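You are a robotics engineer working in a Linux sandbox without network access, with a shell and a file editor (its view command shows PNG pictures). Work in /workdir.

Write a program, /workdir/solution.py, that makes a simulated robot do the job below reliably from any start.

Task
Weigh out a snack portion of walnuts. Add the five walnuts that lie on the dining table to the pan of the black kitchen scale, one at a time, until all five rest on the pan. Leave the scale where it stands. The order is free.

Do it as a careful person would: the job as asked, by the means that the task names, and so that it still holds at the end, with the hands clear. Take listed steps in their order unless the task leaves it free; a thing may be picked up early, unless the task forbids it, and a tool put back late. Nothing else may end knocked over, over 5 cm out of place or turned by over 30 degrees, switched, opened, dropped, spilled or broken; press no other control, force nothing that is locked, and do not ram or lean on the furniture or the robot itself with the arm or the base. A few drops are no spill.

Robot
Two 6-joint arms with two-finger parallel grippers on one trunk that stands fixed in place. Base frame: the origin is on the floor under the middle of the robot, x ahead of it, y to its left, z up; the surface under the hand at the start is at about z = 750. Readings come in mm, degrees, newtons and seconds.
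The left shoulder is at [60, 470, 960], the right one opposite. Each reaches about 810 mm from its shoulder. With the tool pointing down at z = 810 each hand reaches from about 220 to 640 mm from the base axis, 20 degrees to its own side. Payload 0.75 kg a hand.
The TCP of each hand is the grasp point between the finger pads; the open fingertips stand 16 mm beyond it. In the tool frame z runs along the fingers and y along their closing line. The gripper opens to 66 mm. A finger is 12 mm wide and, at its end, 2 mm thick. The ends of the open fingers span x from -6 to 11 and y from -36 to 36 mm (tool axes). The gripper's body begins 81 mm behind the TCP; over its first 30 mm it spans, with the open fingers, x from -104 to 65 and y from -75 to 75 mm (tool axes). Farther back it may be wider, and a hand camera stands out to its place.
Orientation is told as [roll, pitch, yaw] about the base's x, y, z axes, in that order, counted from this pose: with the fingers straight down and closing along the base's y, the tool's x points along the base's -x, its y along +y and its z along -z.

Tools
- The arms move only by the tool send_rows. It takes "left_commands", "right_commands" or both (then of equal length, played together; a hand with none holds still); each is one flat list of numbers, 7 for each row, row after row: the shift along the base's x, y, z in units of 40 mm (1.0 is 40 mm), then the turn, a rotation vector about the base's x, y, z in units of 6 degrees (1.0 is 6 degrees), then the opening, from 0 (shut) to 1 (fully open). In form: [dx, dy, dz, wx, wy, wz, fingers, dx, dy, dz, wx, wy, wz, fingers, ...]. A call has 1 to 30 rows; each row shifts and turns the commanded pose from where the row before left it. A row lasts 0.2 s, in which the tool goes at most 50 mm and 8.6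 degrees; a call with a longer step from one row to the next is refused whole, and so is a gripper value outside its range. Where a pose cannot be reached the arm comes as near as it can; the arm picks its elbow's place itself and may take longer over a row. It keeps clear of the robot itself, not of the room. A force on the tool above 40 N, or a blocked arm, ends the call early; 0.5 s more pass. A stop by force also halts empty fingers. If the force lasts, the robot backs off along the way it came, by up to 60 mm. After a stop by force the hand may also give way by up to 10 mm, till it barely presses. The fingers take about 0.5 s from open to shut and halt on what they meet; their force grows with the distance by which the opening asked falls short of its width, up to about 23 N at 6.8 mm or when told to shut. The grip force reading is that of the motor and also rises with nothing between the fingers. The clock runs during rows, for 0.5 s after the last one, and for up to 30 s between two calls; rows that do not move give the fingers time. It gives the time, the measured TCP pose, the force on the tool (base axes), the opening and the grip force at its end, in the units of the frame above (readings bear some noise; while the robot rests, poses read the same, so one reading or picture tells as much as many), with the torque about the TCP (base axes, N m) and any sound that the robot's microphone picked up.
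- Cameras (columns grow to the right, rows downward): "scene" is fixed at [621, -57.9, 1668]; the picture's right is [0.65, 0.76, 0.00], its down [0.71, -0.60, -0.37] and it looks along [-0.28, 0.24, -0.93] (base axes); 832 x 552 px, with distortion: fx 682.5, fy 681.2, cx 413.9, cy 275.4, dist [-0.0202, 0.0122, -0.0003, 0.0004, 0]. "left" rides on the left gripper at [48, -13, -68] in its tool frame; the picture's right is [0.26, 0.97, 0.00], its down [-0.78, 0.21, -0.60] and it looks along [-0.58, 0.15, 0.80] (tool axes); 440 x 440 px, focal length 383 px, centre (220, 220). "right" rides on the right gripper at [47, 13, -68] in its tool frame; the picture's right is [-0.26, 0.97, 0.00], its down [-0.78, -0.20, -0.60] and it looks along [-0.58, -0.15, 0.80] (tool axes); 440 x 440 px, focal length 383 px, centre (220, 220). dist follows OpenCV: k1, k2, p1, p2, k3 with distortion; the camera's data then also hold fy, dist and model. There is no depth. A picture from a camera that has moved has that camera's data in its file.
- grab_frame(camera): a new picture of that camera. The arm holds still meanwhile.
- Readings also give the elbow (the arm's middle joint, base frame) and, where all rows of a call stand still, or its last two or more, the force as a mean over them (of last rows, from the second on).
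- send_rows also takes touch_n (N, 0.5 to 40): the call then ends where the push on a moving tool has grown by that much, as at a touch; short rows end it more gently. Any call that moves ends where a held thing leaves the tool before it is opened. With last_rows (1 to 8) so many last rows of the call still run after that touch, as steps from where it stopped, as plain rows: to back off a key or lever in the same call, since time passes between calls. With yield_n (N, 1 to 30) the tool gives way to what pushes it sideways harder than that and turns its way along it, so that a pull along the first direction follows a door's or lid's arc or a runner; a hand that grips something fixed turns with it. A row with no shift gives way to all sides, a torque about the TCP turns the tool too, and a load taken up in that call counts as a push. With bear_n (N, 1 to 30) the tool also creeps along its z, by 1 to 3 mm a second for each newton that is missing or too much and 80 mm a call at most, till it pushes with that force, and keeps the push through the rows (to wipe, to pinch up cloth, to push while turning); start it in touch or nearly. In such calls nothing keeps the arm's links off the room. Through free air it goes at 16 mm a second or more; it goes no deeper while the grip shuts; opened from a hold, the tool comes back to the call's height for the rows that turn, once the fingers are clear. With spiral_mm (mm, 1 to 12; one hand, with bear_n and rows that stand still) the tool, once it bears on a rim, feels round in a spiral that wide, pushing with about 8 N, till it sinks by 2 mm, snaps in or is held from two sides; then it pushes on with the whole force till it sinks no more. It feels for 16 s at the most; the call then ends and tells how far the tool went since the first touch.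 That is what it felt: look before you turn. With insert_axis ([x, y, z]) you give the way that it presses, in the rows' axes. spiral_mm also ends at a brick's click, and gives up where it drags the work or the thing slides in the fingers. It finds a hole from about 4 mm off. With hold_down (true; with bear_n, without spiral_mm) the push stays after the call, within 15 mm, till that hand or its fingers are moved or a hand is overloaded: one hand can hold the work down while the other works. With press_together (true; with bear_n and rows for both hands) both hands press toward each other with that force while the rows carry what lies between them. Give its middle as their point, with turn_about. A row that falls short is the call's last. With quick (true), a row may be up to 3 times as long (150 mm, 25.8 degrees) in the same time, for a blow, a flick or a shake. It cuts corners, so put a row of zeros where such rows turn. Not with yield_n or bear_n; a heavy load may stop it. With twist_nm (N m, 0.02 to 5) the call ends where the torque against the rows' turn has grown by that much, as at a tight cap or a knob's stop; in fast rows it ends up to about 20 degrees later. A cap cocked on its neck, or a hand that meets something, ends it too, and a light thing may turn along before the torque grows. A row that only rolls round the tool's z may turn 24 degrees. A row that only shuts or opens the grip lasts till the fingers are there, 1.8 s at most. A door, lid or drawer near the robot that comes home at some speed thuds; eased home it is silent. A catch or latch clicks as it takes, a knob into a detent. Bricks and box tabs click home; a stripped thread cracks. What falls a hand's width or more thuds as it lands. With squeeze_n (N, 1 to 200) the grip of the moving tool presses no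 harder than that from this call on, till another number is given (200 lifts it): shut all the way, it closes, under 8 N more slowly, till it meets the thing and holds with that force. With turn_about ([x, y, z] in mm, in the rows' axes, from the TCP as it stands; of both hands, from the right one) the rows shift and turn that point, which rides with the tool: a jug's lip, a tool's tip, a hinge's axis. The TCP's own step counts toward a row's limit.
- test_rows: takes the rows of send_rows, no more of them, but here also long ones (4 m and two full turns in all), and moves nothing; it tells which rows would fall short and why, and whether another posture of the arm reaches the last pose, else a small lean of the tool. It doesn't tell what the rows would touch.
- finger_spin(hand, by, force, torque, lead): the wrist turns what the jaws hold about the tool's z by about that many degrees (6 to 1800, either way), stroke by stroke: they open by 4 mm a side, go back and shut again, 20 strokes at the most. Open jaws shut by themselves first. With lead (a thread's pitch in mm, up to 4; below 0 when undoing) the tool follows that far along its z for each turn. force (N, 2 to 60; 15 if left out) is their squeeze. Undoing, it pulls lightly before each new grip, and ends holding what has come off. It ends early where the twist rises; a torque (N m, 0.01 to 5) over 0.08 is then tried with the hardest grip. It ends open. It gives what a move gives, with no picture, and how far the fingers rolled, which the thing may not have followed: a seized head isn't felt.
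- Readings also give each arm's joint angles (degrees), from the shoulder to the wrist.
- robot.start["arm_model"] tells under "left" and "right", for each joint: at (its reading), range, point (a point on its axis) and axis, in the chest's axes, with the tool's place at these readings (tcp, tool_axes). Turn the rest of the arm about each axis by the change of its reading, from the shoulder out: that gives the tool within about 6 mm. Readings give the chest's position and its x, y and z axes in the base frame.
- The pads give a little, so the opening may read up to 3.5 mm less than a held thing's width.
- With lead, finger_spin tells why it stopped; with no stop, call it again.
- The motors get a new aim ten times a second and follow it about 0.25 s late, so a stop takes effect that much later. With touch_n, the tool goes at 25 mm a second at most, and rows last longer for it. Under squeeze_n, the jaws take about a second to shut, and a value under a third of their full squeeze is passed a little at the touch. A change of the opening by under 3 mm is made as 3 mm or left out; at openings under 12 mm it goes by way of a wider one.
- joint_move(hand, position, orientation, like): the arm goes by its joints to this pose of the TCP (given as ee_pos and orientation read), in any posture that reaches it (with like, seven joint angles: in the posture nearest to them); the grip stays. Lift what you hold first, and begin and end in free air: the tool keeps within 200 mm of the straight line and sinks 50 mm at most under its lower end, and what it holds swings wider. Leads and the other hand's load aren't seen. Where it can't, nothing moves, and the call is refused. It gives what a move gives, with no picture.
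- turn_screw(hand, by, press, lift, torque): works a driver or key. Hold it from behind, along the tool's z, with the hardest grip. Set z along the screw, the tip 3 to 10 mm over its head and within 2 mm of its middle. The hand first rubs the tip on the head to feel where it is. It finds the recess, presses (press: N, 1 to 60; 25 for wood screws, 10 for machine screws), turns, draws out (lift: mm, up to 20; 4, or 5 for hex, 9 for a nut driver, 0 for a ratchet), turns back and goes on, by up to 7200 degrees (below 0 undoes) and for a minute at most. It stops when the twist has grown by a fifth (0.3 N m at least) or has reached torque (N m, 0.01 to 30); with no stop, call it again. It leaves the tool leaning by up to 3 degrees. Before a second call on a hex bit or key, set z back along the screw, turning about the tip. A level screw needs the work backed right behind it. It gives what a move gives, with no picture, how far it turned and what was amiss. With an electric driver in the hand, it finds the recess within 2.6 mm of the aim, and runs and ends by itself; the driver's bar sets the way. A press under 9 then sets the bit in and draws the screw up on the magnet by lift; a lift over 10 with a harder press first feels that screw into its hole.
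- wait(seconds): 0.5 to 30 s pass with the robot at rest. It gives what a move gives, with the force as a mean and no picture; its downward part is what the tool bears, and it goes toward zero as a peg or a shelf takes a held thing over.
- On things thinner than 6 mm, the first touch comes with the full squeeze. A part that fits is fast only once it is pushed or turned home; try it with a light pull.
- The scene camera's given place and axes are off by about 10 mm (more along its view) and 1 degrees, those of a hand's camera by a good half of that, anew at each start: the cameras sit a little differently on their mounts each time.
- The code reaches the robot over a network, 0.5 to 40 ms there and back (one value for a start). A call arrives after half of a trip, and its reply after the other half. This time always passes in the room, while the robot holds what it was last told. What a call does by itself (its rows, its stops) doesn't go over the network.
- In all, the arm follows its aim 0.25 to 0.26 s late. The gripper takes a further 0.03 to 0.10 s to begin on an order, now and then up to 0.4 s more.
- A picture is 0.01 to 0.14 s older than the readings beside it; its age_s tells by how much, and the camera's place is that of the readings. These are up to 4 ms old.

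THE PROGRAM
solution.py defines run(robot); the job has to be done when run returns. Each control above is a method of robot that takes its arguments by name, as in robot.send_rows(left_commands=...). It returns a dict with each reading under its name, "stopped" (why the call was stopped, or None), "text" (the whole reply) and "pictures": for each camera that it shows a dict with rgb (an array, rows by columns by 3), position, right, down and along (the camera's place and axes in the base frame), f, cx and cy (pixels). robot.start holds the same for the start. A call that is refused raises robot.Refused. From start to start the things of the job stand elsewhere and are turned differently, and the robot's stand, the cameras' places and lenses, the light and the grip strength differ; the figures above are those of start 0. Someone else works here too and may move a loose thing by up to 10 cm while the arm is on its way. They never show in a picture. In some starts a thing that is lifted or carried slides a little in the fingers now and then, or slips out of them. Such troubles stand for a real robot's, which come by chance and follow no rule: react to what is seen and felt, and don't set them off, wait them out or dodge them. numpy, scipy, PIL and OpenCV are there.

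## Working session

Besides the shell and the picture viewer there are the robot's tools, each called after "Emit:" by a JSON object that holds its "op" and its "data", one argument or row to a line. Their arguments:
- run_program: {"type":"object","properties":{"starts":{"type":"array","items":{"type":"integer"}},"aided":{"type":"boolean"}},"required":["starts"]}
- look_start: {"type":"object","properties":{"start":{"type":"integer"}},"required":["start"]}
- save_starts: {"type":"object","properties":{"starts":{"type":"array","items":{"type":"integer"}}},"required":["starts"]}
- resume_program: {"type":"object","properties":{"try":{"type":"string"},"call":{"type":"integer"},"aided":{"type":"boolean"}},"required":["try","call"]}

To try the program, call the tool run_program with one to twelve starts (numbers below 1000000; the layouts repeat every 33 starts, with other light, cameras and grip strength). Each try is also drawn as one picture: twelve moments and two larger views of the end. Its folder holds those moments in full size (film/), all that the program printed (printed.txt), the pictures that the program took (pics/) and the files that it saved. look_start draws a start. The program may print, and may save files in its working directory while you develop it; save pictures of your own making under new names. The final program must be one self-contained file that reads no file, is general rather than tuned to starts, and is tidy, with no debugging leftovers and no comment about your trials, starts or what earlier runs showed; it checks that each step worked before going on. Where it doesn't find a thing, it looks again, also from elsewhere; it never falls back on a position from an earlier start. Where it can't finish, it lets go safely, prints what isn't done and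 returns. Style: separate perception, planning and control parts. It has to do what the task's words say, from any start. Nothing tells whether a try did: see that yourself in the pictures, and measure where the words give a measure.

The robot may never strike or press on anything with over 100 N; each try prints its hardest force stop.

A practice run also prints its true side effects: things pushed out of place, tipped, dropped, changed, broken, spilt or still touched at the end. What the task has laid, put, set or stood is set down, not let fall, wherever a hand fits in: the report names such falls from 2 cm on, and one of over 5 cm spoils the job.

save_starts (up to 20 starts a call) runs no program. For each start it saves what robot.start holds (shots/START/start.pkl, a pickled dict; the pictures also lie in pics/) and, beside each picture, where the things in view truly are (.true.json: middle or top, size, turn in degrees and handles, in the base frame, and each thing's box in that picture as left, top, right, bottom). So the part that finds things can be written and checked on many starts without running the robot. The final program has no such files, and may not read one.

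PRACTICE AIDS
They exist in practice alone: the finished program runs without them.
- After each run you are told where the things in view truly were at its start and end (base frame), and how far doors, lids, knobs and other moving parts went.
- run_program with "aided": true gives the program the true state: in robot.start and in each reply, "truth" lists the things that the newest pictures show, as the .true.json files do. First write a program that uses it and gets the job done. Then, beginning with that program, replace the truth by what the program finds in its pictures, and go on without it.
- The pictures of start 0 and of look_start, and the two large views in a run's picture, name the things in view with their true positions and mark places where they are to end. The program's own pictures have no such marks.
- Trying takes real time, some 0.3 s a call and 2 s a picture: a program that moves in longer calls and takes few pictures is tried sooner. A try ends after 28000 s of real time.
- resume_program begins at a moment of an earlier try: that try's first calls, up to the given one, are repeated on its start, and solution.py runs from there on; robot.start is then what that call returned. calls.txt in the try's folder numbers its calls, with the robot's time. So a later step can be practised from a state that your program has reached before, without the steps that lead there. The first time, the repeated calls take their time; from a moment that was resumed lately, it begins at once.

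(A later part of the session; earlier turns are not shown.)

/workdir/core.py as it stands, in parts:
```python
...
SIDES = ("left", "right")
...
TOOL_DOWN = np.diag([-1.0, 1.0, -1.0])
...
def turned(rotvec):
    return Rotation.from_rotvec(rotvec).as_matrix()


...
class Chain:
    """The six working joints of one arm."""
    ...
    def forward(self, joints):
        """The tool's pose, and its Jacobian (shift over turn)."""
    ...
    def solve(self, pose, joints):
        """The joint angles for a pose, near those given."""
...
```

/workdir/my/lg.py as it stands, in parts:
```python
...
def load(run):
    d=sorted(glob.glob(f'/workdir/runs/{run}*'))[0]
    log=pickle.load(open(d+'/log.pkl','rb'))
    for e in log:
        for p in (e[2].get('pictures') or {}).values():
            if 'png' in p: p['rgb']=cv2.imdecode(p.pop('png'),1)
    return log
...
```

View /workdir/my/a.png

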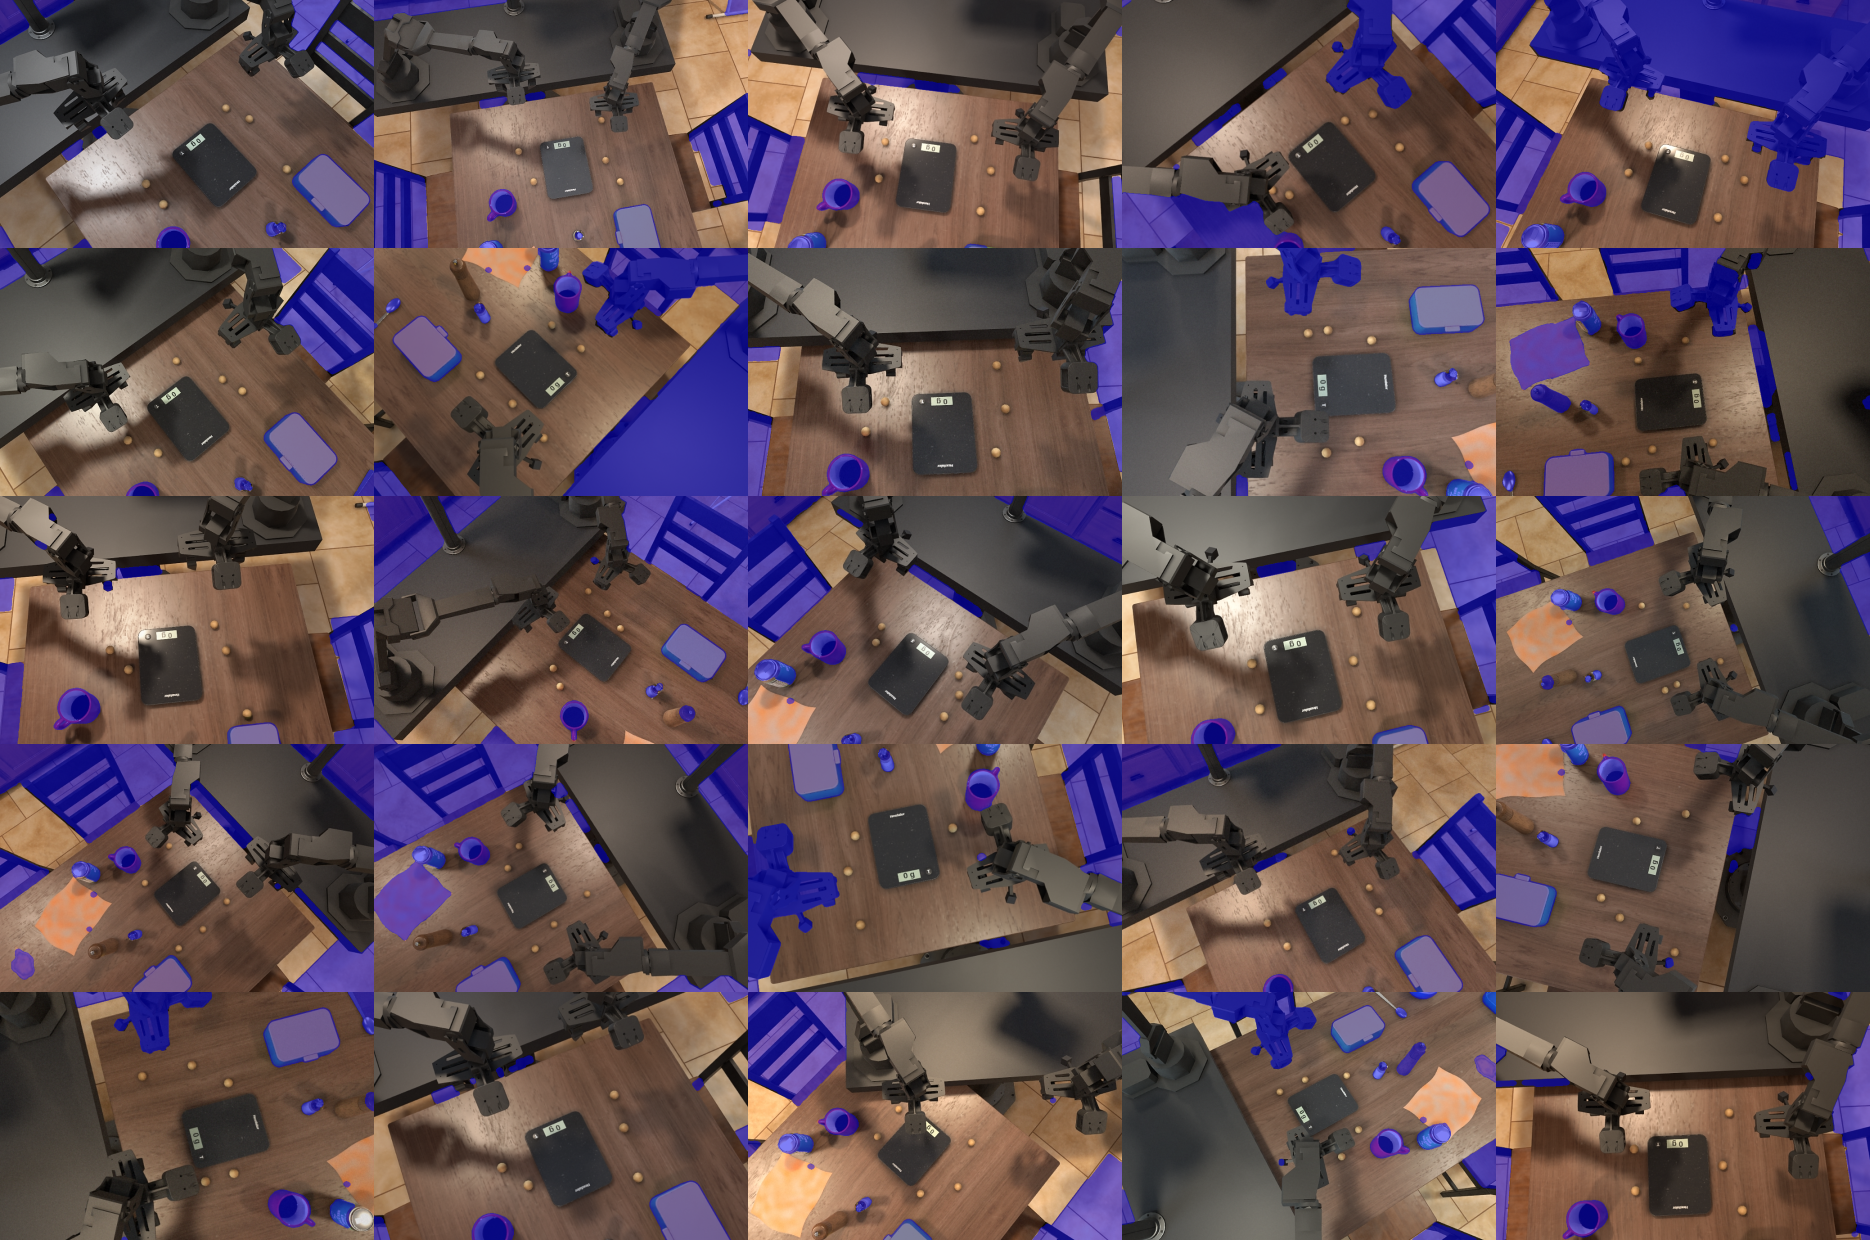

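```bash
cd /workdir; sed -i "s#d=sorted(glob.glob(f'/workdir/runs/{run}\*'))\[0\]#d=(glob.glob(f'/workdir/runs/{run}') or sorted(glob.glob(f'/workdir/runs/{run}*')))[0]#" my/lg.py; python3 my/lg.py 006_start2 31 70 | cut -c1-200
```

```text
31 survey:1002 {'camera': 'scene'}
32 transfer:1080>approach:1052>travel:1033>move:893 l 23 68.9 [343.4, 7.4, 976.8] [-0.5, -29.0, -56.2] w 66.0 0.0 F [-5.7, 12.3, -1.1]
33 transfer:1080>approach:1052>travel:1034>move:893 l 7 70.9 [345.7, 8.5, 878.6] [-0.8, -28.9, -56.1] w 66.0 0.1 F [1.1, -2.5, 6.6]
34 transfer:1080>approach:1053>follow:1039>look_from_hand:982 {'camera': 'left'}
35 transfer:1080>approach:1060>move:893 l 9 73.7 [389.4, -57.5, 830.4] [-1.4, -23.9, -56.0] w 66.0 0.0 F [-13.9, 21.7, 0.8]
36 transfer:1080>approach:1061>follow:1039>look_from_hand:982 {'camera': 'left'}
37 transfer:1080>approach:1066>move:893 l 9 76.2 [403.6, -82.2, 797.5] [-1.2, -23.5, -55.5] w 46.0 0.1 F [-15.1, 26.0, 2.7]
38 transfer:1080>approach:1067>follow:1039>look_from_hand:982 {'camera': 'left'}
39 transfer:1080>approach:1066>move:893 l 6 78.1 [411.0, -90.7, 775.7] [-1.5, -23.2, -54.9] w 46.0 0.0 F [-12.5, 17.4, 2.9]
40 transfer:1080>approach:1067>follow:1039>look_from_hand:982 {'camera': 'left'}
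41 transfer:1080>approach:1068>move:893 l 5 79.8 [410.4, -92.4, 772.5] [-1.5, -23.2, -55.2] w 46.0 0.2 F [-16.6, 28.0, 4.5]
42 transfer:1080>approach:1068>move:893 l 5 81.3 [407.9, -89.1, 766.0] [-1.4, -22.4, -55.6] w 46.0 0.1 F [10.3, -17.4, -5.4]
43 transfer:1080>approach:1068>move:893 l 5 82.9 [410.1, -90.9, 769.3] [-1.5, -23.2, -55.0] w 46.0 0.0 F [10.0, -17.1, -7.9]
44 transfer:1080>approach:1068>move:893 l 5 84.4 [410.7, -92.0, 773.7] [-1.4, -23.2, -55.4] w 46.0 0.0 F [-1.6, 2.5, -6.4]
45 transfer:1085>set_opening:904 l 3 85.7 [411.0, -92.7, 774.9] [-1.4, -23.4, -55.4] w 29.2 0.1 F [-4.9, 8.0, -5.7]
46 transfer:1086>set_opening:904 l 6 87.6 [412.2, -95.2, 782.3] [-1.5, -24.2, -55.3] w 0.0 20.9 F [3.9, -7.4, -2.6]
47 set_opening:904 l 4 89.2 [412.3, -94.5, 780.3] [-1.4, -24.3, -55.4] w 35.0 0.1 F [11.2, -19.9, -4.5]
48 park:995>travel:1030>move:893 l 11 92.0 [403.4, -78.7, 967.0] [-1.7, -22.7, -55.1] w 35.0 0.0 F [-11.7, 16.5, -8.5]
49 park:995>travel:1034>move:893 l 27 98.0 [292.2, 474.0, 1089.9] [-0.1, 0.7, 2.3] w 66.0 0.1 F [12.0, 0.2, 6.1]
50 survey:1002 {'camera': 'scene'}
51 transfer:1080>approach:1052>travel:1033>move:893 l 23 105.7 [348.6, 1.2, 981.0] [-2.3, -28.0, -54.7] w 66.0 0.0 F [-10.5, 15.3, -3.4]
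52 transfer:1080>approach:1052>travel:1034>move:893 l 7 107.6 [351.6, 1.4, 881.8] [-1.2, -28.2, -56.1] w 66.0 0.0 F [3.1, -4.1, 7.1]
53 transfer:1080>approach:1053>follow:1039>look_from_hand:982 {'camera': 'left'}
54 transfer:1080>approach:1060>move:893 l 9 110.5 [389.3, -62.3, 828.6] [-1.6, -28.2, -54.9] w 66.0 0.1 F [-12.0, 20.4, 1.7]
55 transfer:1080>approach:1061>follow:1039>look_from_hand:982 {'camera': 'left'}
56 transfer:1080>approach:1066>move:893 l 9 113.0 [404.6, -88.0, 795.9] [-1.8, -28.5, -55.3] w 46.0 0.0 F [-1.5, 0.6, 4.7]
57 transfer:1080>approach:1067>follow:1039>look_from_hand:982 {'camera': 'left'}
58 transfer:1080>approach:1066>move:893 l 6 114.9 [411.7, -98.6, 773.2] [-1.5, -28.0, -55.4] w 46.0 0.0 F [-16.7, 26.6, 4.3]
59 transfer:1080>approach:1067>follow:1039>look_from_hand:982 {'camera': 'left'}
60 transfer:1080>approach:1068>move:893 l 5 116.6 [413.3, -103.7, 770.0] [-1.5, -28.0, -55.4] w 46.0 0.0 F [-17.2, 27.3, 3.4]
61 transfer:1080>approach:1068>move:893 l 5 118.1 [412.0, -101.2, 764.9] [-1.9, -27.5, -55.3] w 46.0 0.0 F [15.1, -25.3, -4.7]
62 transfer:1080>approach:1068>move:893 l 5 119.7 [413.6, -101.4, 765.8] [-1.5, -27.8, -55.5] w 46.0 0.0 F [0.9, -0.6, -6.1]
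63 transfer:1080>approach:1068>move:893 l 5 121.2 [412.5, -102.2, 768.5] [-1.8, -27.8, -55.2] w 46.0 0.0 F [16.8, -27.0, -9.4]
64 transfer:1085>set_opening:904 l 3 122.7 [410.9, -101.0, 768.0] [-1.9, -27.2, -55.1] w 29.0 0.1 F [-4.2, 5.8, -6.3]
65 transfer:1086>set_opening:904 l 6 124.6 [411.2, -101.6, 768.8] [-1.9, -27.6, -55.1] w 24.4 26.3 F [16.9, -27.6, -1.3]
66 transfer:1091>move:893 l 8 126.8 [413.0, -100.9, 821.1] [-1.5, -27.6, -55.7] w 24.4 25.8 F [-0.7, 2.1, -8.8]
67 transfer:1091>move:893 l 23 132.0 [477.7, 92.4, 825.8] [-1.1, -18.5, -39.3] w 24.4 25.6 F [15.9, -15.4, -4.6]
68 transfer:1093>look_from_hand:982 {'camera': 'left'}
69 transfer:1094>move:893 l 9 134.5 [475.3, 92.0, 799.8] [-1.0, -18.5, -39.6] w 24.4 26.2 F [3.7, -2.7, 5.7]
70 transfer:1094>move:893 l 5 136.0 [475.3, 93.3, 793.3] [-1.2, -18.1, -39.5] w 24.4 26.3 F [-13.7, 10.7, 5.8]
```

View /workdir/my/a.png

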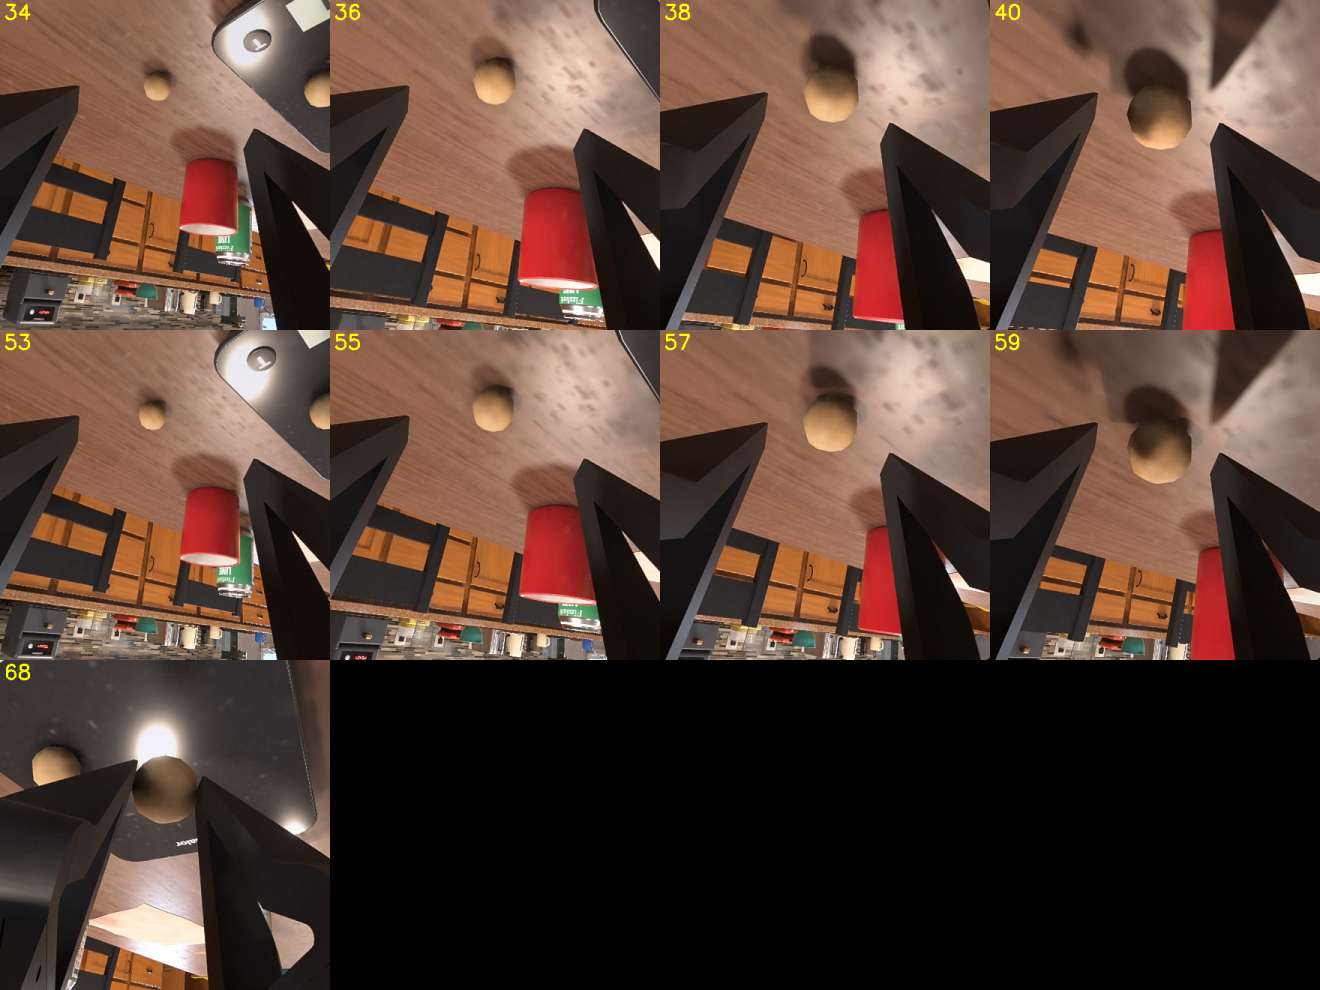

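```bash
cd /workdir; cat > my/j1.py <<'E'
import sys; sys.path.insert(0,'my'); sys.path.insert(0,'.')
from lg import *; from core import *
np.set_printoptions(precision=2,suppress=True,linewidth=220,sign='+',floatmode='fixed')
def rd(r,s): return np.array(r[s+'_ee_pos'],float),Rotation.from_euler('xyz',r[s+'_orientation'],degrees=True).as_matrix()@TOOL_DOWN
def series(run):
    log=load(run); st=log[0][2]; out={}
    for s in SIDES:
        ch=Chain(st['arm_model'][s],np.array(st['chest position']))
        cmd=rd(st,s); qc=ch.solve(cmd,np.radians(st[s+'_joint angles'])[Chain.WORKING]); L=[]
        for i,(n,k,r,w) in enumerate(log):
            if n!='send_rows': continue
            path=[]
            if s+'_commands' in k:
                for row in np.reshape(k[s+'_commands'],(-1,7)):
                    cmd=(cmd[0]+row[:3]*40,turned(np.radians(row[3:6]*6))@cmd[1]); qc=ch.solve(cmd,qc); path.append(qc)
            q=ch.solve(rd(r,s),np.radians(r[s+'_joint angles'])[Chain.WORKING])
            L.append(dict(i=i,w=w,path=np.degrees(path),qc=np.degrees(qc),q=np.degrees(q),qr=np.array(r[s+'_joint angles'])[Chain.WORKING],lever=ch.forward(q)[1][2],J=ch.forward(q)[1],F=np.array(r[s+'_ft_force']),T=np.array(r[s+'_ft_torque']),t=r['time_s'],cmd=cmd,p=rd(r,s)[0]))
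        out[s]=L
    return out
if __name__=='__main__':
    S=series(sys.argv[1])[sys.argv[2]]; a,b=int(sys.argv[3]),int(sys.argv[4])
    for p,e in zip(S,S[1:]):
        if a<=e['i']<=b:
            tau=e['J'].T@np.append(e['F'],e['T']*1000)/1000
            print(e['i'],'%2d'%len(e['path']),'dc',(e['qc']-p['qc'])[:3],'dq',(e['q']-p['q'])[:3],'e',e['qc']-e['q'],'tau',tau[:3],'lev',e['lever'][1:3].round().astype(int), 'q-qr',(e['q']-e['qr'])[1:3])
E
python3 my/j1.py 006_start2 left 28 110
```

```text
29  0 dc [+0.00 +0.00 +0.00] dq [-0.02 +0.00 -0.02] e [+0.04 -0.53 +1.20 -0.36 -0.69 +0.03] tau [-0.06 +0.67 -0.35] lev [-237 -299] q-qr [+0.03 -0.05]
30  0 dc [+0.00 +0.00 +0.00] dq [-0.00 -0.02 -0.01] e [+0.04 -0.51 +1.21 -0.36 -0.72 +0.03] tau [+0.24 +0.36 -0.21] lev [-236 -299] q-qr [+0.02 -0.06]
32 23 dc [+59.24 +43.01 -25.74] dq [+59.03 +42.21 -23.62] e [+0.25 +0.29 -0.91 -0.55 +0.31 +0.62] tau [-0.85 +0.85 +4.24] lev [-542 -388] q-qr [+0.02 +0.02]
33  7 dc [-0.42 +7.29 +9.06] dq [-0.44 +7.10 +8.78] e [+0.26 +0.49 -0.63 -0.76 +0.54 +0.66] tau [+0.21 -3.35 -2.77] lev [-543 -357] q-qr [+0.02 +0.01]
35  9 dc [ -0.64 +21.07 -31.06] dq [ -0.54 +21.00 -29.94] e [+0.17 +0.56 -1.76 -0.78 +1.13 +0.84] tau [+0.19 +2.40 +6.73] lev [-622 -361] q-qr [-0.08 +0.17]
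37  9 dc [ +0.34 +10.42 -14.05] dq [ +0.25 +10.15 -13.41] e [+0.25 +0.83 -2.40 -0.60 +1.65 +0.93] tau [-0.61 +2.68 +6.80] lev [-650 -366] q-qr [-0.03 -0.04]
39  6 dc [-0.44 +5.71 -7.24] dq [-0.20 +5.74 -7.26] e [+0.01 +0.80 -2.38 -0.25 +1.72 +0.19] tau [+0.93 +1.83 +4.45] lev [-661 -367] q-qr [+0.01 -0.10]
41  5 dc [+0.38 +0.46 -0.08] dq [+0.10 +0.71 -0.80] e [+0.29 +0.55 -1.66 -0.38 +0.84 +0.20] tau [-0.45 +2.84 +6.73] lev [-663 -367] q-qr [-0.08 +0.20]
42  5 dc [-0.03 -2.22 +1.79] dq [+0.01 +0.02 +1.03] e [+0.25 -1.69 -0.89 -0.74 +0.48 +0.63] tau [+0.30 -0.43 -3.62] lev [-658 -363] q-qr [-0.06 +0.03]
43  5 dc [-0.11 -0.33 -1.02] dq [-0.03 -0.19 -0.05] e [+0.18 -1.83 -1.86 -0.75 +0.78 +0.76] tau [+0.38 +1.89 -2.02] lev [-661 -366] q-qr [-0.05 +0.18]
44  5 dc [+0.14 -0.10 -0.21] dq [-0.01 -0.01 -0.86] e [+0.33 -1.91 -1.21 -0.85 +0.60 +0.61] tau [+0.03 +4.49 +2.83] lev [-662 -367] q-qr [-0.06 +0.12]
45  3 dc [+0.00 +0.00 +0.00] dq [+0.01 -0.05 -0.08] e [+0.32 -1.86 -1.14 -0.83 +0.67 +0.59] tau [-0.04 +5.23 +4.30] lev [-663 -368] q-qr [-0.11 +0.14]
46  6 dc [+0.00 +0.00 +0.00] dq [+0.02 -0.54 -0.15] e [+0.30 -1.32 -0.99 -0.85 +0.79 +0.51] tau [+0.39 +0.26 -1.19] lev [-666 -371] q-qr [-0.06 +0.09]
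47  4 dc [+0.00 +0.00 +0.00] dq [-0.02 -0.09 +0.60] e [+0.32 -1.23 -1.59 -0.79 +1.40 +0.58] tau [+0.70 -1.05 -4.27] lev [-665 -371] q-qr [+0.05 -0.00]
48 11 dc [ -0.28 -10.01 -15.30] dq [ -0.17  -9.65 -17.50] e [+0.21 -1.59 +0.60 -0.57 -0.16 +0.32] tau [+0.75 +4.90 +5.21] lev [-647 -371] q-qr [-0.20 +0.30]
49 27 dc [-58.98 -75.69 +82.55] dq [-58.86 -76.55 +82.21] e [+0.09 -0.72 +0.95 -0.56 -0.15 +0.27] tau [+0.05 -0.08 -4.05] lev [-232 -296] q-qr [-0.05 +0.00]
51 23 dc [+59.40 +45.29 -28.38] dq [+59.24 +44.20 -26.52] e [+0.25 +0.37 -0.91 -0.83 +0.14 +0.58] tau [+0.51 +1.71 +5.96] lev [-550 -388] q-qr [+0.05 -0.02]
52  7 dc [ +0.01  +6.84 +10.05] dq [-0.14 +6.74 +9.25] e [+0.39 +0.47 -0.10 -1.44 +0.05 +1.60] tau [-0.30 -3.84 -3.70] lev [-552 -360] q-qr [-0.01 +0.02]
54  9 dc [ +0.15 +18.14 -23.09] dq [ +0.26 +18.24 -22.25] e [+0.29 +0.37 -0.95 -0.74 +0.44 +0.95] tau [-0.36 +1.58 +5.94] lev [-626 -369] q-qr [-0.07 +0.08]
56  9 dc [ -0.33  +9.93 -13.09] dq [ -0.08  +9.58 -12.04] e [+0.04 +0.71 -1.99 -0.65 +1.41 +0.71] tau [+0.66 -2.37 -0.89] lev [-656 -375] q-qr [-0.08 +0.04]
58  6 dc [+0.29 +6.24 -8.50] dq [+0.04 +6.05 -7.78] e [+0.29 +0.90 -2.71 -0.68 +1.85 +0.91] tau [+0.12 +2.57 +6.66] lev [-668 -376] q-qr [-0.03 +0.06]
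60  5 dc [+0.00 +1.69 -2.69] dq [+0.13 +1.93 -3.28] e [+0.16 +0.66 -2.13 -0.22 +1.47 +0.24] tau [+0.23 +3.41 +7.01] lev [-674 -379] q-qr [-0.10 +0.18]
61  5 dc [-0.28 -2.25 +1.77] dq [-0.15 +0.04 +0.78] e [+0.03 -1.64 -1.14 -0.66 +0.84 +0.46] tau [+0.32 -2.11 -5.86] lev [-671 -376] q-qr [-0.05 +0.06]
62  5 dc [+0.21 -0.37 -0.47] dq [-0.01 -0.00 -0.08] e [+0.25 -2.00 -1.52 -0.85 +0.92 +0.87] tau [-0.32 +4.18 +2.30] lev [-672 -377] q-qr [+0.04 -0.02]
63  5 dc [+0.09 -0.33 +0.39] dq [+0.08 -0.27 +0.01] e [+0.26 -2.06 -1.15 -0.74 +1.16 +0.71] tau [-0.09 +0.06 -5.31] lev [-672 -377] q-qr [+0.07 -0.11]
64  3 dc [+0.00 +0.00 +0.00] dq [+0.04 -0.06 +0.02] e [+0.22 -2.01 -1.17 -0.83 +0.53 +0.63] tau [+0.37 +5.13 +3.86] lev [-670 -375] q-qr [+0.01 +0.01]
65  6 dc [+0.00 +0.00 +0.00] dq [+0.01 -0.19 +0.36] e [+0.21 -1.81 -1.54 -0.80 +1.10 +0.61] tau [+0.01 -5.06 -8.13] lev [-671 -376] q-qr [-0.08 +0.08]
66  8 dc [-0.27 -4.99 -1.41] dq [-0.15 -4.70 -0.97] e [+0.08 -2.10 -1.98 -0.53 +1.04 +0.62] tau [-0.39 +5.78 +3.49] lev [-671 -385] q-qr [-0.08 +0.11]
67 23 dc [-16.09 -19.32 +35.91] dq [-16.14 -19.43 +34.18] e [+0.13 -1.99 -0.25 -0.82 +0.46 +0.92] tau [+0.47 +0.02 -5.40] lev [-563 -328] q-qr [-0.00 -0.01]
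69  9 dc [+0.33 +5.02 +1.02] dq [+0.22 +2.34 +1.24] e [+0.24 +0.69 -0.47 -0.33 +0.30 +0.33] tau [-0.33 -3.46 -2.93] lev [-561 -319] q-qr [+0.03 -0.07]
70  5 dc [-0.46 +0.78 -0.96] dq [-0.19 +0.72 -0.03] e [-0.04 +0.75 -1.39 -0.42 +0.42 +0.40] tau [+0.76 +0.12 +4.71] lev [-561 -316] q-qr [-0.05 -0.01]
71  5 dc [+0.08 +0.74 -0.07] dq [-0.15 +0.43 -0.06] e [+0.20 +1.05 -1.41 -1.00 +0.49 +1.29] tau [+0.84 -0.11 +4.52] lev [-562 -316] q-qr [-0.02 +0.04]
72  5 dc [+0.36 +0.32 +0.17] dq [+0.09 +0.11 -0.21] e [+0.48 +1.26 -1.02 -0.92 +0.85 +1.01] tau [-1.52 -2.65 +1.19] lev [-563 -316] q-qr [-0.01 +0.02]
73  5 dc [+0.08 +0.22 +0.78] dq [-0.05 +0.02 +0.19] e [+0.61 +1.47 -0.43 -0.75 +0.46 +0.64] tau [-1.59 -7.96 -5.73] lev [-561 -315] q-qr [+0.01 +0.01]
74  5 dc [+0.13 +0.17 +0.03] dq [+0.14 +0.01 +0.03] e [+0.59 +1.63 -0.44 -0.64 +0.65 +0.59] tau [-1.04 -7.66 -5.22] lev [-562 -315] q-qr [+0.02 -0.06]
75  5 dc [+0.00 +0.00 +0.00] dq [-0.09 +0.43 +0.13] e [+0.69 +1.20 -0.57 -0.98 +0.72 +1.12] tau [-0.96 -4.30 -1.71] lev [-560 -312] q-qr [-0.05 +0.07]
76  8 dc [-0.31 -5.22 -0.94] dq [+0.12 -2.08 -0.36] e [+0.26 -1.95 -1.14 -0.68 +0.58 +0.64] tau [+0.50 +4.76 +2.85] lev [-555 -314] q-qr [-0.03 +0.01]
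77  8 dc [ -0.05 -10.32  +9.79] dq [ -0.01 -10.45  +8.85] e [+0.21 -1.82 -0.20 -0.84 +0.63 +0.98] tau [+0.16 +0.54 -4.75] lev [-528 -324] q-qr [-0.08 +0.06]
79  8 dc [ -0.04  -8.45 -12.70] dq [ +0.05  -8.31 -12.36] e [+0.12 -1.96 -0.54 -0.41 +0.15 +0.23] tau [+0.37 +4.29 +2.74] lev [-527 -359] q-qr [+0.01 +0.00]
80 20 dc [-43.16 -43.57 +33.15] dq [-43.20 -44.52 +31.34] e [+0.16 -1.00 +1.27 -0.49 -0.33 +0.35] tau [+0.05 +0.10 -3.07] lev [-235 -294] q-qr [-0.02 -0.06]
82 16 dc [+25.52 +48.49 -38.72] dq [+25.65 +46.59 -36.17] e [+0.02 +0.91 -1.29 -0.34 +0.31 +0.06] tau [-0.12 +1.94 +6.07] lev [-503 -326] q-qr [-0.03 +0.08]
83  5 dc [-0.57 +3.20 +8.22] dq [-0.61 +3.34 +6.94] e [+0.05 +0.76 -0.01 -0.68 -0.26 +0.26] tau [+0.07 -3.24 -2.71] lev [-508 -316] q-qr [+0.01 -0.08]
85 10 dc [ +0.40 +15.50 -12.97] dq [ +0.31 +15.52 -11.22] e [+0.14 +0.74 -1.76 -0.52 +0.55 +0.46] tau [-0.36 +2.33 +6.18] lev [-558 -309] q-qr [+0.03 +0.00]
87  9 dc [-0.68 +7.24 -6.63] dq [-0.36 +7.18 -6.51] e [-0.18 +0.79 -1.87 -0.20 +0.50 -0.20] tau [+0.39 +1.89 +6.10] lev [-577 -308] q-qr [+0.01 -0.11]
89  6 dc [-0.09 +3.36 -1.50] dq [-0.20 +3.54 -1.95] e [-0.07 +0.61 -1.42 -0.18 +0.09 -0.15] tau [+0.33 +2.01 +6.17] lev [-582 -305] q-qr [-0.05 +0.04]
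91  5 dc [+0.36 +0.50 +1.04] dq [+0.17 +0.03 +1.14] e [+0.12 +1.08 -1.52 -0.31 +0.75 +0.22] tau [+0.06 -3.12 -2.20] lev [-581 -304] q-qr [-0.02 +0.08]
92  5 dc [-0.37 +0.43 -1.65] dq [-0.27 +0.29 -0.62] e [+0.02 +1.22 -2.54 -0.71 +1.55 +0.51] tau [+0.52 +2.53 +6.54] lev [-582 -305] q-qr [-0.02 -0.04]
93  5 dc [+0.46 +0.15 -0.22] dq [+0.22 +0.67 -1.00] e [+0.27 +0.70 -1.76 -0.61 +1.11 +0.43] tau [-0.39 +2.49 +6.64] lev [-583 -304] q-qr [-0.06 +0.05]
94  5 dc [-0.31 -2.44 +1.74] dq [+0.01 -0.18 +0.76] e [-0.06 -1.56 -0.78 -0.44 +0.67 +0.17] tau [-0.47 -2.04 -6.91] lev [-581 -302] q-qr [-0.03 +0.02]
95  3 dc [+0.00 +0.00 +0.00] dq [-0.13 -0.20 +0.41] e [+0.07 -1.36 -1.19 -0.58 +1.08 +0.38] tau [+0.05 +1.17 -1.96] lev [-581 -302] q-qr [-0.04 +0.03]
96  6 dc [+0.00 +0.00 +0.00] dq [-0.05 -0.07 +0.15] e [+0.12 -1.29 -1.34 -0.39 +1.14 +0.52] tau [-0.45 -3.98 -6.75] lev [-580 -302] q-qr [-0.01 +0.07]
97  6 dc [-0.03 -3.47 -1.23] dq [+0.04 -2.45 -1.69] e [+0.05 -2.31 -0.88 -0.38 +0.48 +0.51] tau [-0.42 +5.77 +3.54] lev [-580 -307] q-qr [-0.06 +0.08]
98  5 dc [-0.06 -0.95 +1.90] dq [-0.05 -1.49 +2.12] e [+0.04 -1.78 -1.09 -0.72 +0.84 +0.45] tau [-0.80 -0.57 -6.29] lev [-579 -310] q-qr [-0.05 +0.10]
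99 22 dc [+18.44  +7.39 -11.23] dq [+18.27  +5.19 -11.02] e [+0.22 +0.42 -1.30 -0.43 +0.50 +0.24] tau [-0.13 +2.39 +6.04] lev [-618 -337] q-qr [+0.04 -0.02]
100  5 dc [-0.36 +0.37 +1.66] dq [-0.19 +0.09 +1.23] e [+0.05 +0.71 -0.86 -0.53 +0.51 +0.15] tau [+0.13 -2.02 -0.65] lev [-616 -335] q-qr [+0.03 -0.10]
102  5 dc [+0.34 +1.35 -0.56] dq [+0.15 +1.04 +0.21] e [+0.24 +1.02 -1.63 -0.82 +0.63 +0.77] tau [-0.06 -1.46 +0.30] lev [-615 -332] q-qr [-0.03 +0.01]
103  5 dc [-0.28 +0.83 -0.60] dq [-0.04 +0.95 -0.43] e [-0.00 +0.90 -1.80 -0.63 +0.70 +0.46] tau [+0.01 +2.50 +6.97] lev [-617 -332] q-qr [+0.01 +0.08]
104  5 dc [+0.00 +0.00 +0.00] dq [-0.03 +0.10 -0.15] e [+0.02 +0.80 -1.64 -0.55 +0.74 +0.54] tau [+0.57 +1.62 +4.28] lev [-617 -332] q-qr [+0.02 +0.03]
105  8 dc [-0.03 -4.65 -0.36] dq [-0.00 -1.87 -0.27] e [-0.00 -1.98 -1.73 -0.38 +1.05 +0.54] tau [-0.04 +4.39 +1.77] lev [-613 -332] q-qr [+0.05 -0.14]
106  8 dc [ -0.04 -11.22 +12.63] dq [ -0.09 -11.20 +11.28] e [+0.05 -2.00 -0.38 -0.24 +0.51 -0.00] tau [+0.08 -0.71 -6.44] lev [-588 -335] q-qr [+0.05 -0.06]
108  8 dc [ -0.07  -1.49 -18.52] dq [ -0.06  -3.73 -16.97] e [+0.04 +0.23 -1.93 -0.26 +1.27 +0.36] tau [+0.20 +4.33 +6.89] lev [-587 -346] q-qr [-0.08 +0.07]
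109 22 dc [-42.86 -63.95 +66.25] dq [-42.64 -62.73 +63.16] e [-0.19 -0.99 +1.16 -0.42 -0.27 -0.14] tau [+0.41 -0.02 -4.26] lev [-238 -294] q-qr [-0.01 +0.03]
```

```bash
cd /workdir; cat > my/j2.py <<'E'
import sys; sys.path.insert(0,'my'); sys.path.insert(0,'.')
from j1 import *
import pickle,os
runs=sys.argv[1:]
for run in runs:
    SS=series(run); pickle.dump(SS,open(f'my/ser_{run}.pkl','wb'))
    for s in SIDES:
        S=SS[s]; A=[];b=[];ids=[]
        for p,e in zip(S,S[1:]):
            if len(e['path'])<7: continue
            late=e['path'][-1]-e['path'][-6]; dq=e['qr']-p['qr']
            Ji=np.linalg.inv(e['J'])
            for j in range(6):
                if abs(dq[j])>1.0 and late[j]*dq[j]>0 and abs(late[j])>0.1:
                    a=np.zeros(6+6+6+6); a[:6]=np.degrees(Ji[j])*[1,1,1,.01,.01,.01]; a[6+j]=np.sign(dq[j]); a[12+j]=e['lever'][j]/500*(j in(1,2,4))
                    A.append(a); b.append(e['qc'][j]-e['q'][j]); ids.append(j)
        if len(A)<40: continue
        A,b,ids=map(np.array,(A,b,ids))
        x=np.linalg.solve(A.T@A+1e-3*np.eye(24),A.T@b); r=b-A@x
        print(run,s,len(b),'off',x[:6],'play',x[6:12],'sag',x[[13,14,16]],'rms',np.array([r[ids==j].std() for j in range(6)]))
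        d=np.array([e['q']-e['qr'] for e in S]); print('      q-qr sd',d.std(0),'maxF',max(np.linalg.norm(e['F']) for e in S))
E
python3 my/j2.py 006_start0 006_start1 006_start2 006_start3 006_start9 006_start22; python3 - <<'E'
import sys; sys.path.insert(0,'/workdir/my')
from lg import *
l=load('006_start2'); print(l[41][2]['text']); print(l[0][2]['arm_model']['left'])
E
```

```text
006_start0 left 148 off [-2.37 +1.36 -5.92 +0.98 +1.45 +0.56] play [+0.15 +1.13 +0.48 -0.22 +0.30 -0.10] sag [+1.05 +1.38 -2.87] rms [+0.17 +0.38 +0.37 +0.51 +0.25 +0.31]
      q-qr sd [+0.03 +0.04 +0.08 +0.05 +0.07 +0.06] maxF 34.30349836386954
006_start1 left 127 off [-0.76 +1.38 -3.15 +1.01 +0.52 +0.41] play [+0.23 +1.21 +0.43 -0.35 +0.17 +0.10] sag [+1.17 +0.18 +0.65] rms [+0.13 +0.33 +0.26 +0.00 +0.19 +0.29]
      q-qr sd [+0.04 +0.05 +0.07 +0.05 +0.06 +0.06] maxF 29.694949065455557
006_start2 left 137 off [+0.33 +2.84 -6.58 +1.32 +1.38 +1.38] play [+0.18 +1.17 +0.58 -0.75 +0.25 +0.27] sag [+1.23 +0.81 -0.05] rms [+0.15 +0.28 +0.44 +0.00 +0.32 +0.34]
      q-qr sd [+0.03 +0.05 +0.08 +0.05 +0.07 +0.06] maxF 33.1602171283603
006_start3 left 93 off [+0.76 +2.82 -8.84 +1.90 +0.54 +0.98] play [+0.35 +1.14 +0.51 +0.25 +0.31 +0.19] sag [+1.40 +1.02 -2.70] rms [+0.15 +0.40 +0.41 +0.15 +0.43 +0.25]
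      q-qr sd [+0.05 +0.04 +0.07 +0.04 +0.07 +0.06] maxF 32.40046295965538
006_start3 right 64 off [-0.66 -3.41 -9.38 -2.32 +0.55 -1.18] play [+0.02 +1.08 +0.37 +0.14 +0.26 +0.17] sag [+1.07 +0.62 +3.57] rms [+0.20 +0.34 +0.22 +0.25 +0.28 +0.23]
      q-qr sd [+0.03 +0.04 +0.06 +0.03 +0.05 +0.04] maxF 29.279002715256542
006_start9 left 80 off [+0.16 +2.77 -7.06 +1.51 +1.63 +1.06] play [+0.37 +1.20 +0.50 -0.52 +0.10 -0.09] sag [+1.48 -0.14 +9.08] rms [+0.18 +0.23 +0.34 +0.05 +0.27 +0.16]
      q-qr sd [+0.04 +0.04 +0.06 +0.05 +0.05 +0.05] maxF 30.186420788162348
006_start9 right 77 off [ +1.21  -0.56 -11.55  -1.10  +1.03  -1.92] play [-0.02 +1.32 +0.56 +0.30 +0.33 +0.18] sag [+1.40 +0.05 +4.78] rms [+0.34 +0.35 +0.40 +0.32 +0.22 +0.29]
      q-qr sd [+0.05 +0.05 +0.06 +0.04 +0.05 +0.06] maxF 34.2959181244649
006_start22 right 149 off [-0.88 +0.66 -0.37 -0.44 +0.27 -0.13] play [+0.25 +0.82 +0.41 +0.20 +0.20 +0.19] sag [+0.86 +0.48 -1.68] rms [+0.16 +0.22 +0.24 +0.00 +0.18 +0.23]
      q-qr sd [+0.04 +0.04 +0.05 +0.05 +0.06 +0.06] maxF 20.349447166937974
time_s: 79.8
left_ee_pos: [410.4, -92.4, 772.5]
left_orientation: [-1.5, -23.2, -55.2]
left_ft_force: [-16.6, 28.0, 4.5]
left_mean force: [-17.15, 28.01, 4.22]
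left_ft_torque: [-0.2, -0.21, -0.03]
left_gripper_width: 46.0
left_grip_force: 0.2
left_joint angles: [57.9, 63.9, 0.0, 42.0, 0.5, 50.9, 2.1]
left_elbow: [216.9, 219.1, 1038.0]
right_ee_pos: [306.6, -468.6, 1078.6]
right_orientation: [1.3, -1.7, -1.5]
right_ft_force: [6.4, -0.4, 0.7]
right_mean force: [5.13, 0.57, -0.01]
right_ft_torque: [-0.03, -0.14, 0.02]
right_gripper_width: 66.0
right_grip_force: 0.0
right_joint angles: [-0.8, -22.3, 0.0, 108.9, 1.3, 91.8, 0.7]
right_elbow: [1.2, -469.0, 1260.1]
left joints allow a turn about the tool's z of: [170.0, -170.0]
chest position: [0.0, -0.1, 959.9]
chest axes: [[1.0, 0.0, 0.0], [0.0, 1.0, 0.0], [0.0, 0.0, 1.0]]
{'at': [28.59, 12.34, 0.0, 95.2, 0.05, 73.03, 28.36], 'range': [[-175.0, 175.0], [-104.0, 70.0], [0.0, 0.0], [2.0, 178.0], [-175.0, 175.0], [-105.0, 126.0], [-175.0, 175.0]], 'point': [[60.0, 470.0, -48.1], [60.0, 470.0, 0.0], [60.0, 470.0, 0.0], [167.4, 411.5, 280.3], [334.8, 320.2, 220.1], [418.6, 274.6, 189.9], [417.6, 275.0, 85.2]], 'axis': [[0.0, 0.0, -1.0], [0.4785, 0.8781, 0.0], [0.0, 0.0, 0.0], [0.4785, 0.8781, 0.0], [-0.8372, 0.4563, 0.3014], [0.4783, 0.8782, -0.0008], [0.0091, -0.004, 1.0]], 'slides': [False, False, False, False, False, False, False], 'tcp': [416.8, 275.4, -9.8], 'tool_axes': [[-1.0, 0.003, 0.0083], [0.0031, 1.0, 0.004], [-0.0083, 0.004, -1.0]]}
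```

```bash
cd /workdir; cat > my/j3.py <<'E'
import sys,glob,pickle; sys.path.insert(0,'my'); sys.path.insert(0,'.')
import numpy as np
R=[]
for f in glob.glob('my/ser_*.pkl'):
    for s,S in pickle.load(open(f,'rb')).items():
        for e in S:
            if len(e['path']): R.append((e['qr'][2],e['qr'][1],np.linalg.norm(e['F']),e['qr'][4]))
R=np.array(R)
for lo in range(15,120,5):
    m=(R[:,0]>=lo)&(R[:,0]<lo+5)
    if m.any(): 
        a=np.radians(lo+2.5-11.3); print(lo,m.sum(),'spare %.0f'%(606-np.sqrt(306**2+300**2+2*306*300*np.cos(a))),'maxF %.1f'%R[m,2].max(),'sh max',R[m,1].max(),'wrist',R[m,3].min(),R[m,3].max())
E
python3 my/j3.py
```

```text
20 3 spare 3 maxF 28.0 sh max 53.5 wrist 79.0 107.7
30 1 spare 10 maxF 30.7 sh max 69.6 wrist 35.0 35.0
35 13 spare 16 maxF 34.2 sh max 70.2 wrist 33.0 89.8
40 42 spare 22 maxF 34.3 sh max 68.7 wrist 43.8 87.7
45 129 spare 30 maxF 33.7 sh max 63.6 wrist 37.2 78.8
50 54 spare 39 maxF 30.2 sh max 59.1 wrist 46.4 91.0
55 35 spare 49 maxF 30.7 sh max 57.2 wrist 40.2 90.4
60 29 spare 59 maxF 29.0 sh max 54.5 wrist 45.4 88.9
65 27 spare 71 maxF 28.7 sh max 50.5 wrist 25.2 75.5
70 30 spare 84 maxF 23.6 sh max 48.6 wrist 42.8 82.6
75 29 spare 98 maxF 22.9 sh max 42.7 wrist 43.5 72.4
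80 35 spare 113 maxF 21.4 sh max 43.0 wrist 38.8 80.3
85 24 spare 129 maxF 21.8 sh max 39.9 wrist 42.5 70.1
90 20 spare 146 maxF 18.0 sh max 39.5 wrist 30.3 78.3
95 19 spare 164 maxF 15.0 sh max 36.7 wrist 30.3 76.8
100 36 spare 182 maxF 16.5 sh max 33.8 wrist 34.9 67.1
105 55 spare 201 maxF 18.0 sh max 27.0 wrist 43.9 96.6
110 21 spare 221 maxF 16.0 sh max 27.8 wrist 30.7 70.2
115 14 spare 242 maxF 20.1 sh max 22.3 wrist 38.8 69.3
```

```bash
cd /workdir; cat > my/j4.py <<'E'
import sys,glob,pickle; sys.path.insert(0,'my'); sys.path.insert(0,'.')
import numpy as np
np.set_printoptions(precision=2,suppress=True,linewidth=220,sign='+',floatmode='fixed')
rows=[];g=0
for f in sorted(glob.glob('my/ser_*.pkl')):
    for s,S in pickle.load(open(f,'rb')).items():
        n=0
        for p,e in zip(S,S[1:]):
            if len(e['path'])<6: continue
            late=e['path'][-1]-e['path'][-5]; dq=e['qr']-p['qr']; Ji=np.linalg.inv(e['J'])
            if e['qr'][4]<30 or e['qr'][2]<35: continue
            for j in range(6):
                if abs(dq[j])>0.8 and late[j]*dq[j]>0 and abs(late[j])>0.05:
                    rows.append((g,j,np.degrees(Ji[j])*[1,1,1,.01,.01,.01],np.sign(dq[j]),e['lever'][j]/500,e['qc'][j]-e['q'][j],abs(late[j]))); n+=1
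        g+=1
A=np.zeros((len(rows),6*g+24)); b=np.array([r[5] for r in rows]); ids=np.array([r[1] for r in rows])
for a,(k,j,o,d,l,_,v) in zip(A,rows):
    a[6*k:6*k+6]=o; a[6*g+j]=d; a[6*g+6+j]=d*abs(l)*(j in (1,2)); a[6*g+12+j]=l*(j in (1,2,4)); a[6*g+18+j]=d*np.log(v)*0
x=np.linalg.solve(A.T@A+1e-3*np.eye(A.shape[1]),A.T@b); r=b-A@x
print(x[6*g:].reshape(4,6)); print([round(r[ids==j].std(),2) for j in range(6)],np.bincount(ids))
for k in range(g):
    m=np.array([q[0]==k for q in rows]); d=np.array([q[3] for q in rows])
    if m.sum()>30: print(k,np.array([np.mean((r*d)[m&(ids==j)]) if (m&(ids==j)).any() else np.nan for j in range(6)]))
v=np.array([q[6] for q in rows]); d=np.array([q[3] for q in rows])
for j in (1,2):
  for lo,hi in ((0,.3),(.3,1),(1,2),(2,4),(4,20)):
    m=(ids==j)&(v>lo)&(v<=hi); print(j,lo,hi,m.sum(),np.mean((r*d)[m]).round(2),np.std((r*d)[m]).round(2))
E
python3 my/j4.py 2>&1 | grep -v -i warn
```

```text
[[+0.20 +0.08 +0.40 +0.05 +0.23 +0.13]
 [+0.00 +1.08 +0.11 +0.00 +0.00 +0.00]
 [+0.00 +1.23 +0.65 +0.00 +1.49 +0.00]
 [+0.00 +0.00 +0.00 +0.00 +0.00 +0.00]]
[np.float64(0.24), np.float64(0.22), np.float64(0.37), np.float64(0.53), np.float64(0.32), np.float64(0.36)] [+115 +318 +276  +48 +286  +81]
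0 [-0.01 +0.01 -0.03 -0.30 +0.03 -0.15]
2 [+0.02 +0.08 -0.02 -0.45 -0.03 -0.04]
3 [-0.21 -0.22 +0.00 +0.14 -0.05 +0.07]
4 [+0.06 -0.02 +0.06 -0.21 +0.04 +0.12]
5 [-0.02 +0.11 +0.01 -0.16 -0.15 +0.02]
7 [+0.04 -0.00 -0.05 +0.14 +0.01 -0.01]
8 [+0.10 +0.01 -0.01 +0.09 +0.04 +0.04]
9 [-0.13 -0.09 -0.13 +0.12 +0.01 +0.03]
10 [+0.13 +0.03 +0.07 -0.50 -0.12 -0.16]
11 [-0.18 -0.03 +0.07 +0.16 +0.06 +0.05]
1 0 0.3 10 -0.05 0.22
1 0.3 1 59 -0.01 0.23
1 1 2 138 -0.02 0.24
1 2 4 108 0.04 0.2
1 4 20 3 -0.05 0.03
2 0 0.3 26 -0.22 0.32
2 0.3 1 94 -0.05 0.31
2 1 2 54 0.12 0.32
2 2 4 62 0.01 0.4
2 4 20 40 0.07 0.44
```

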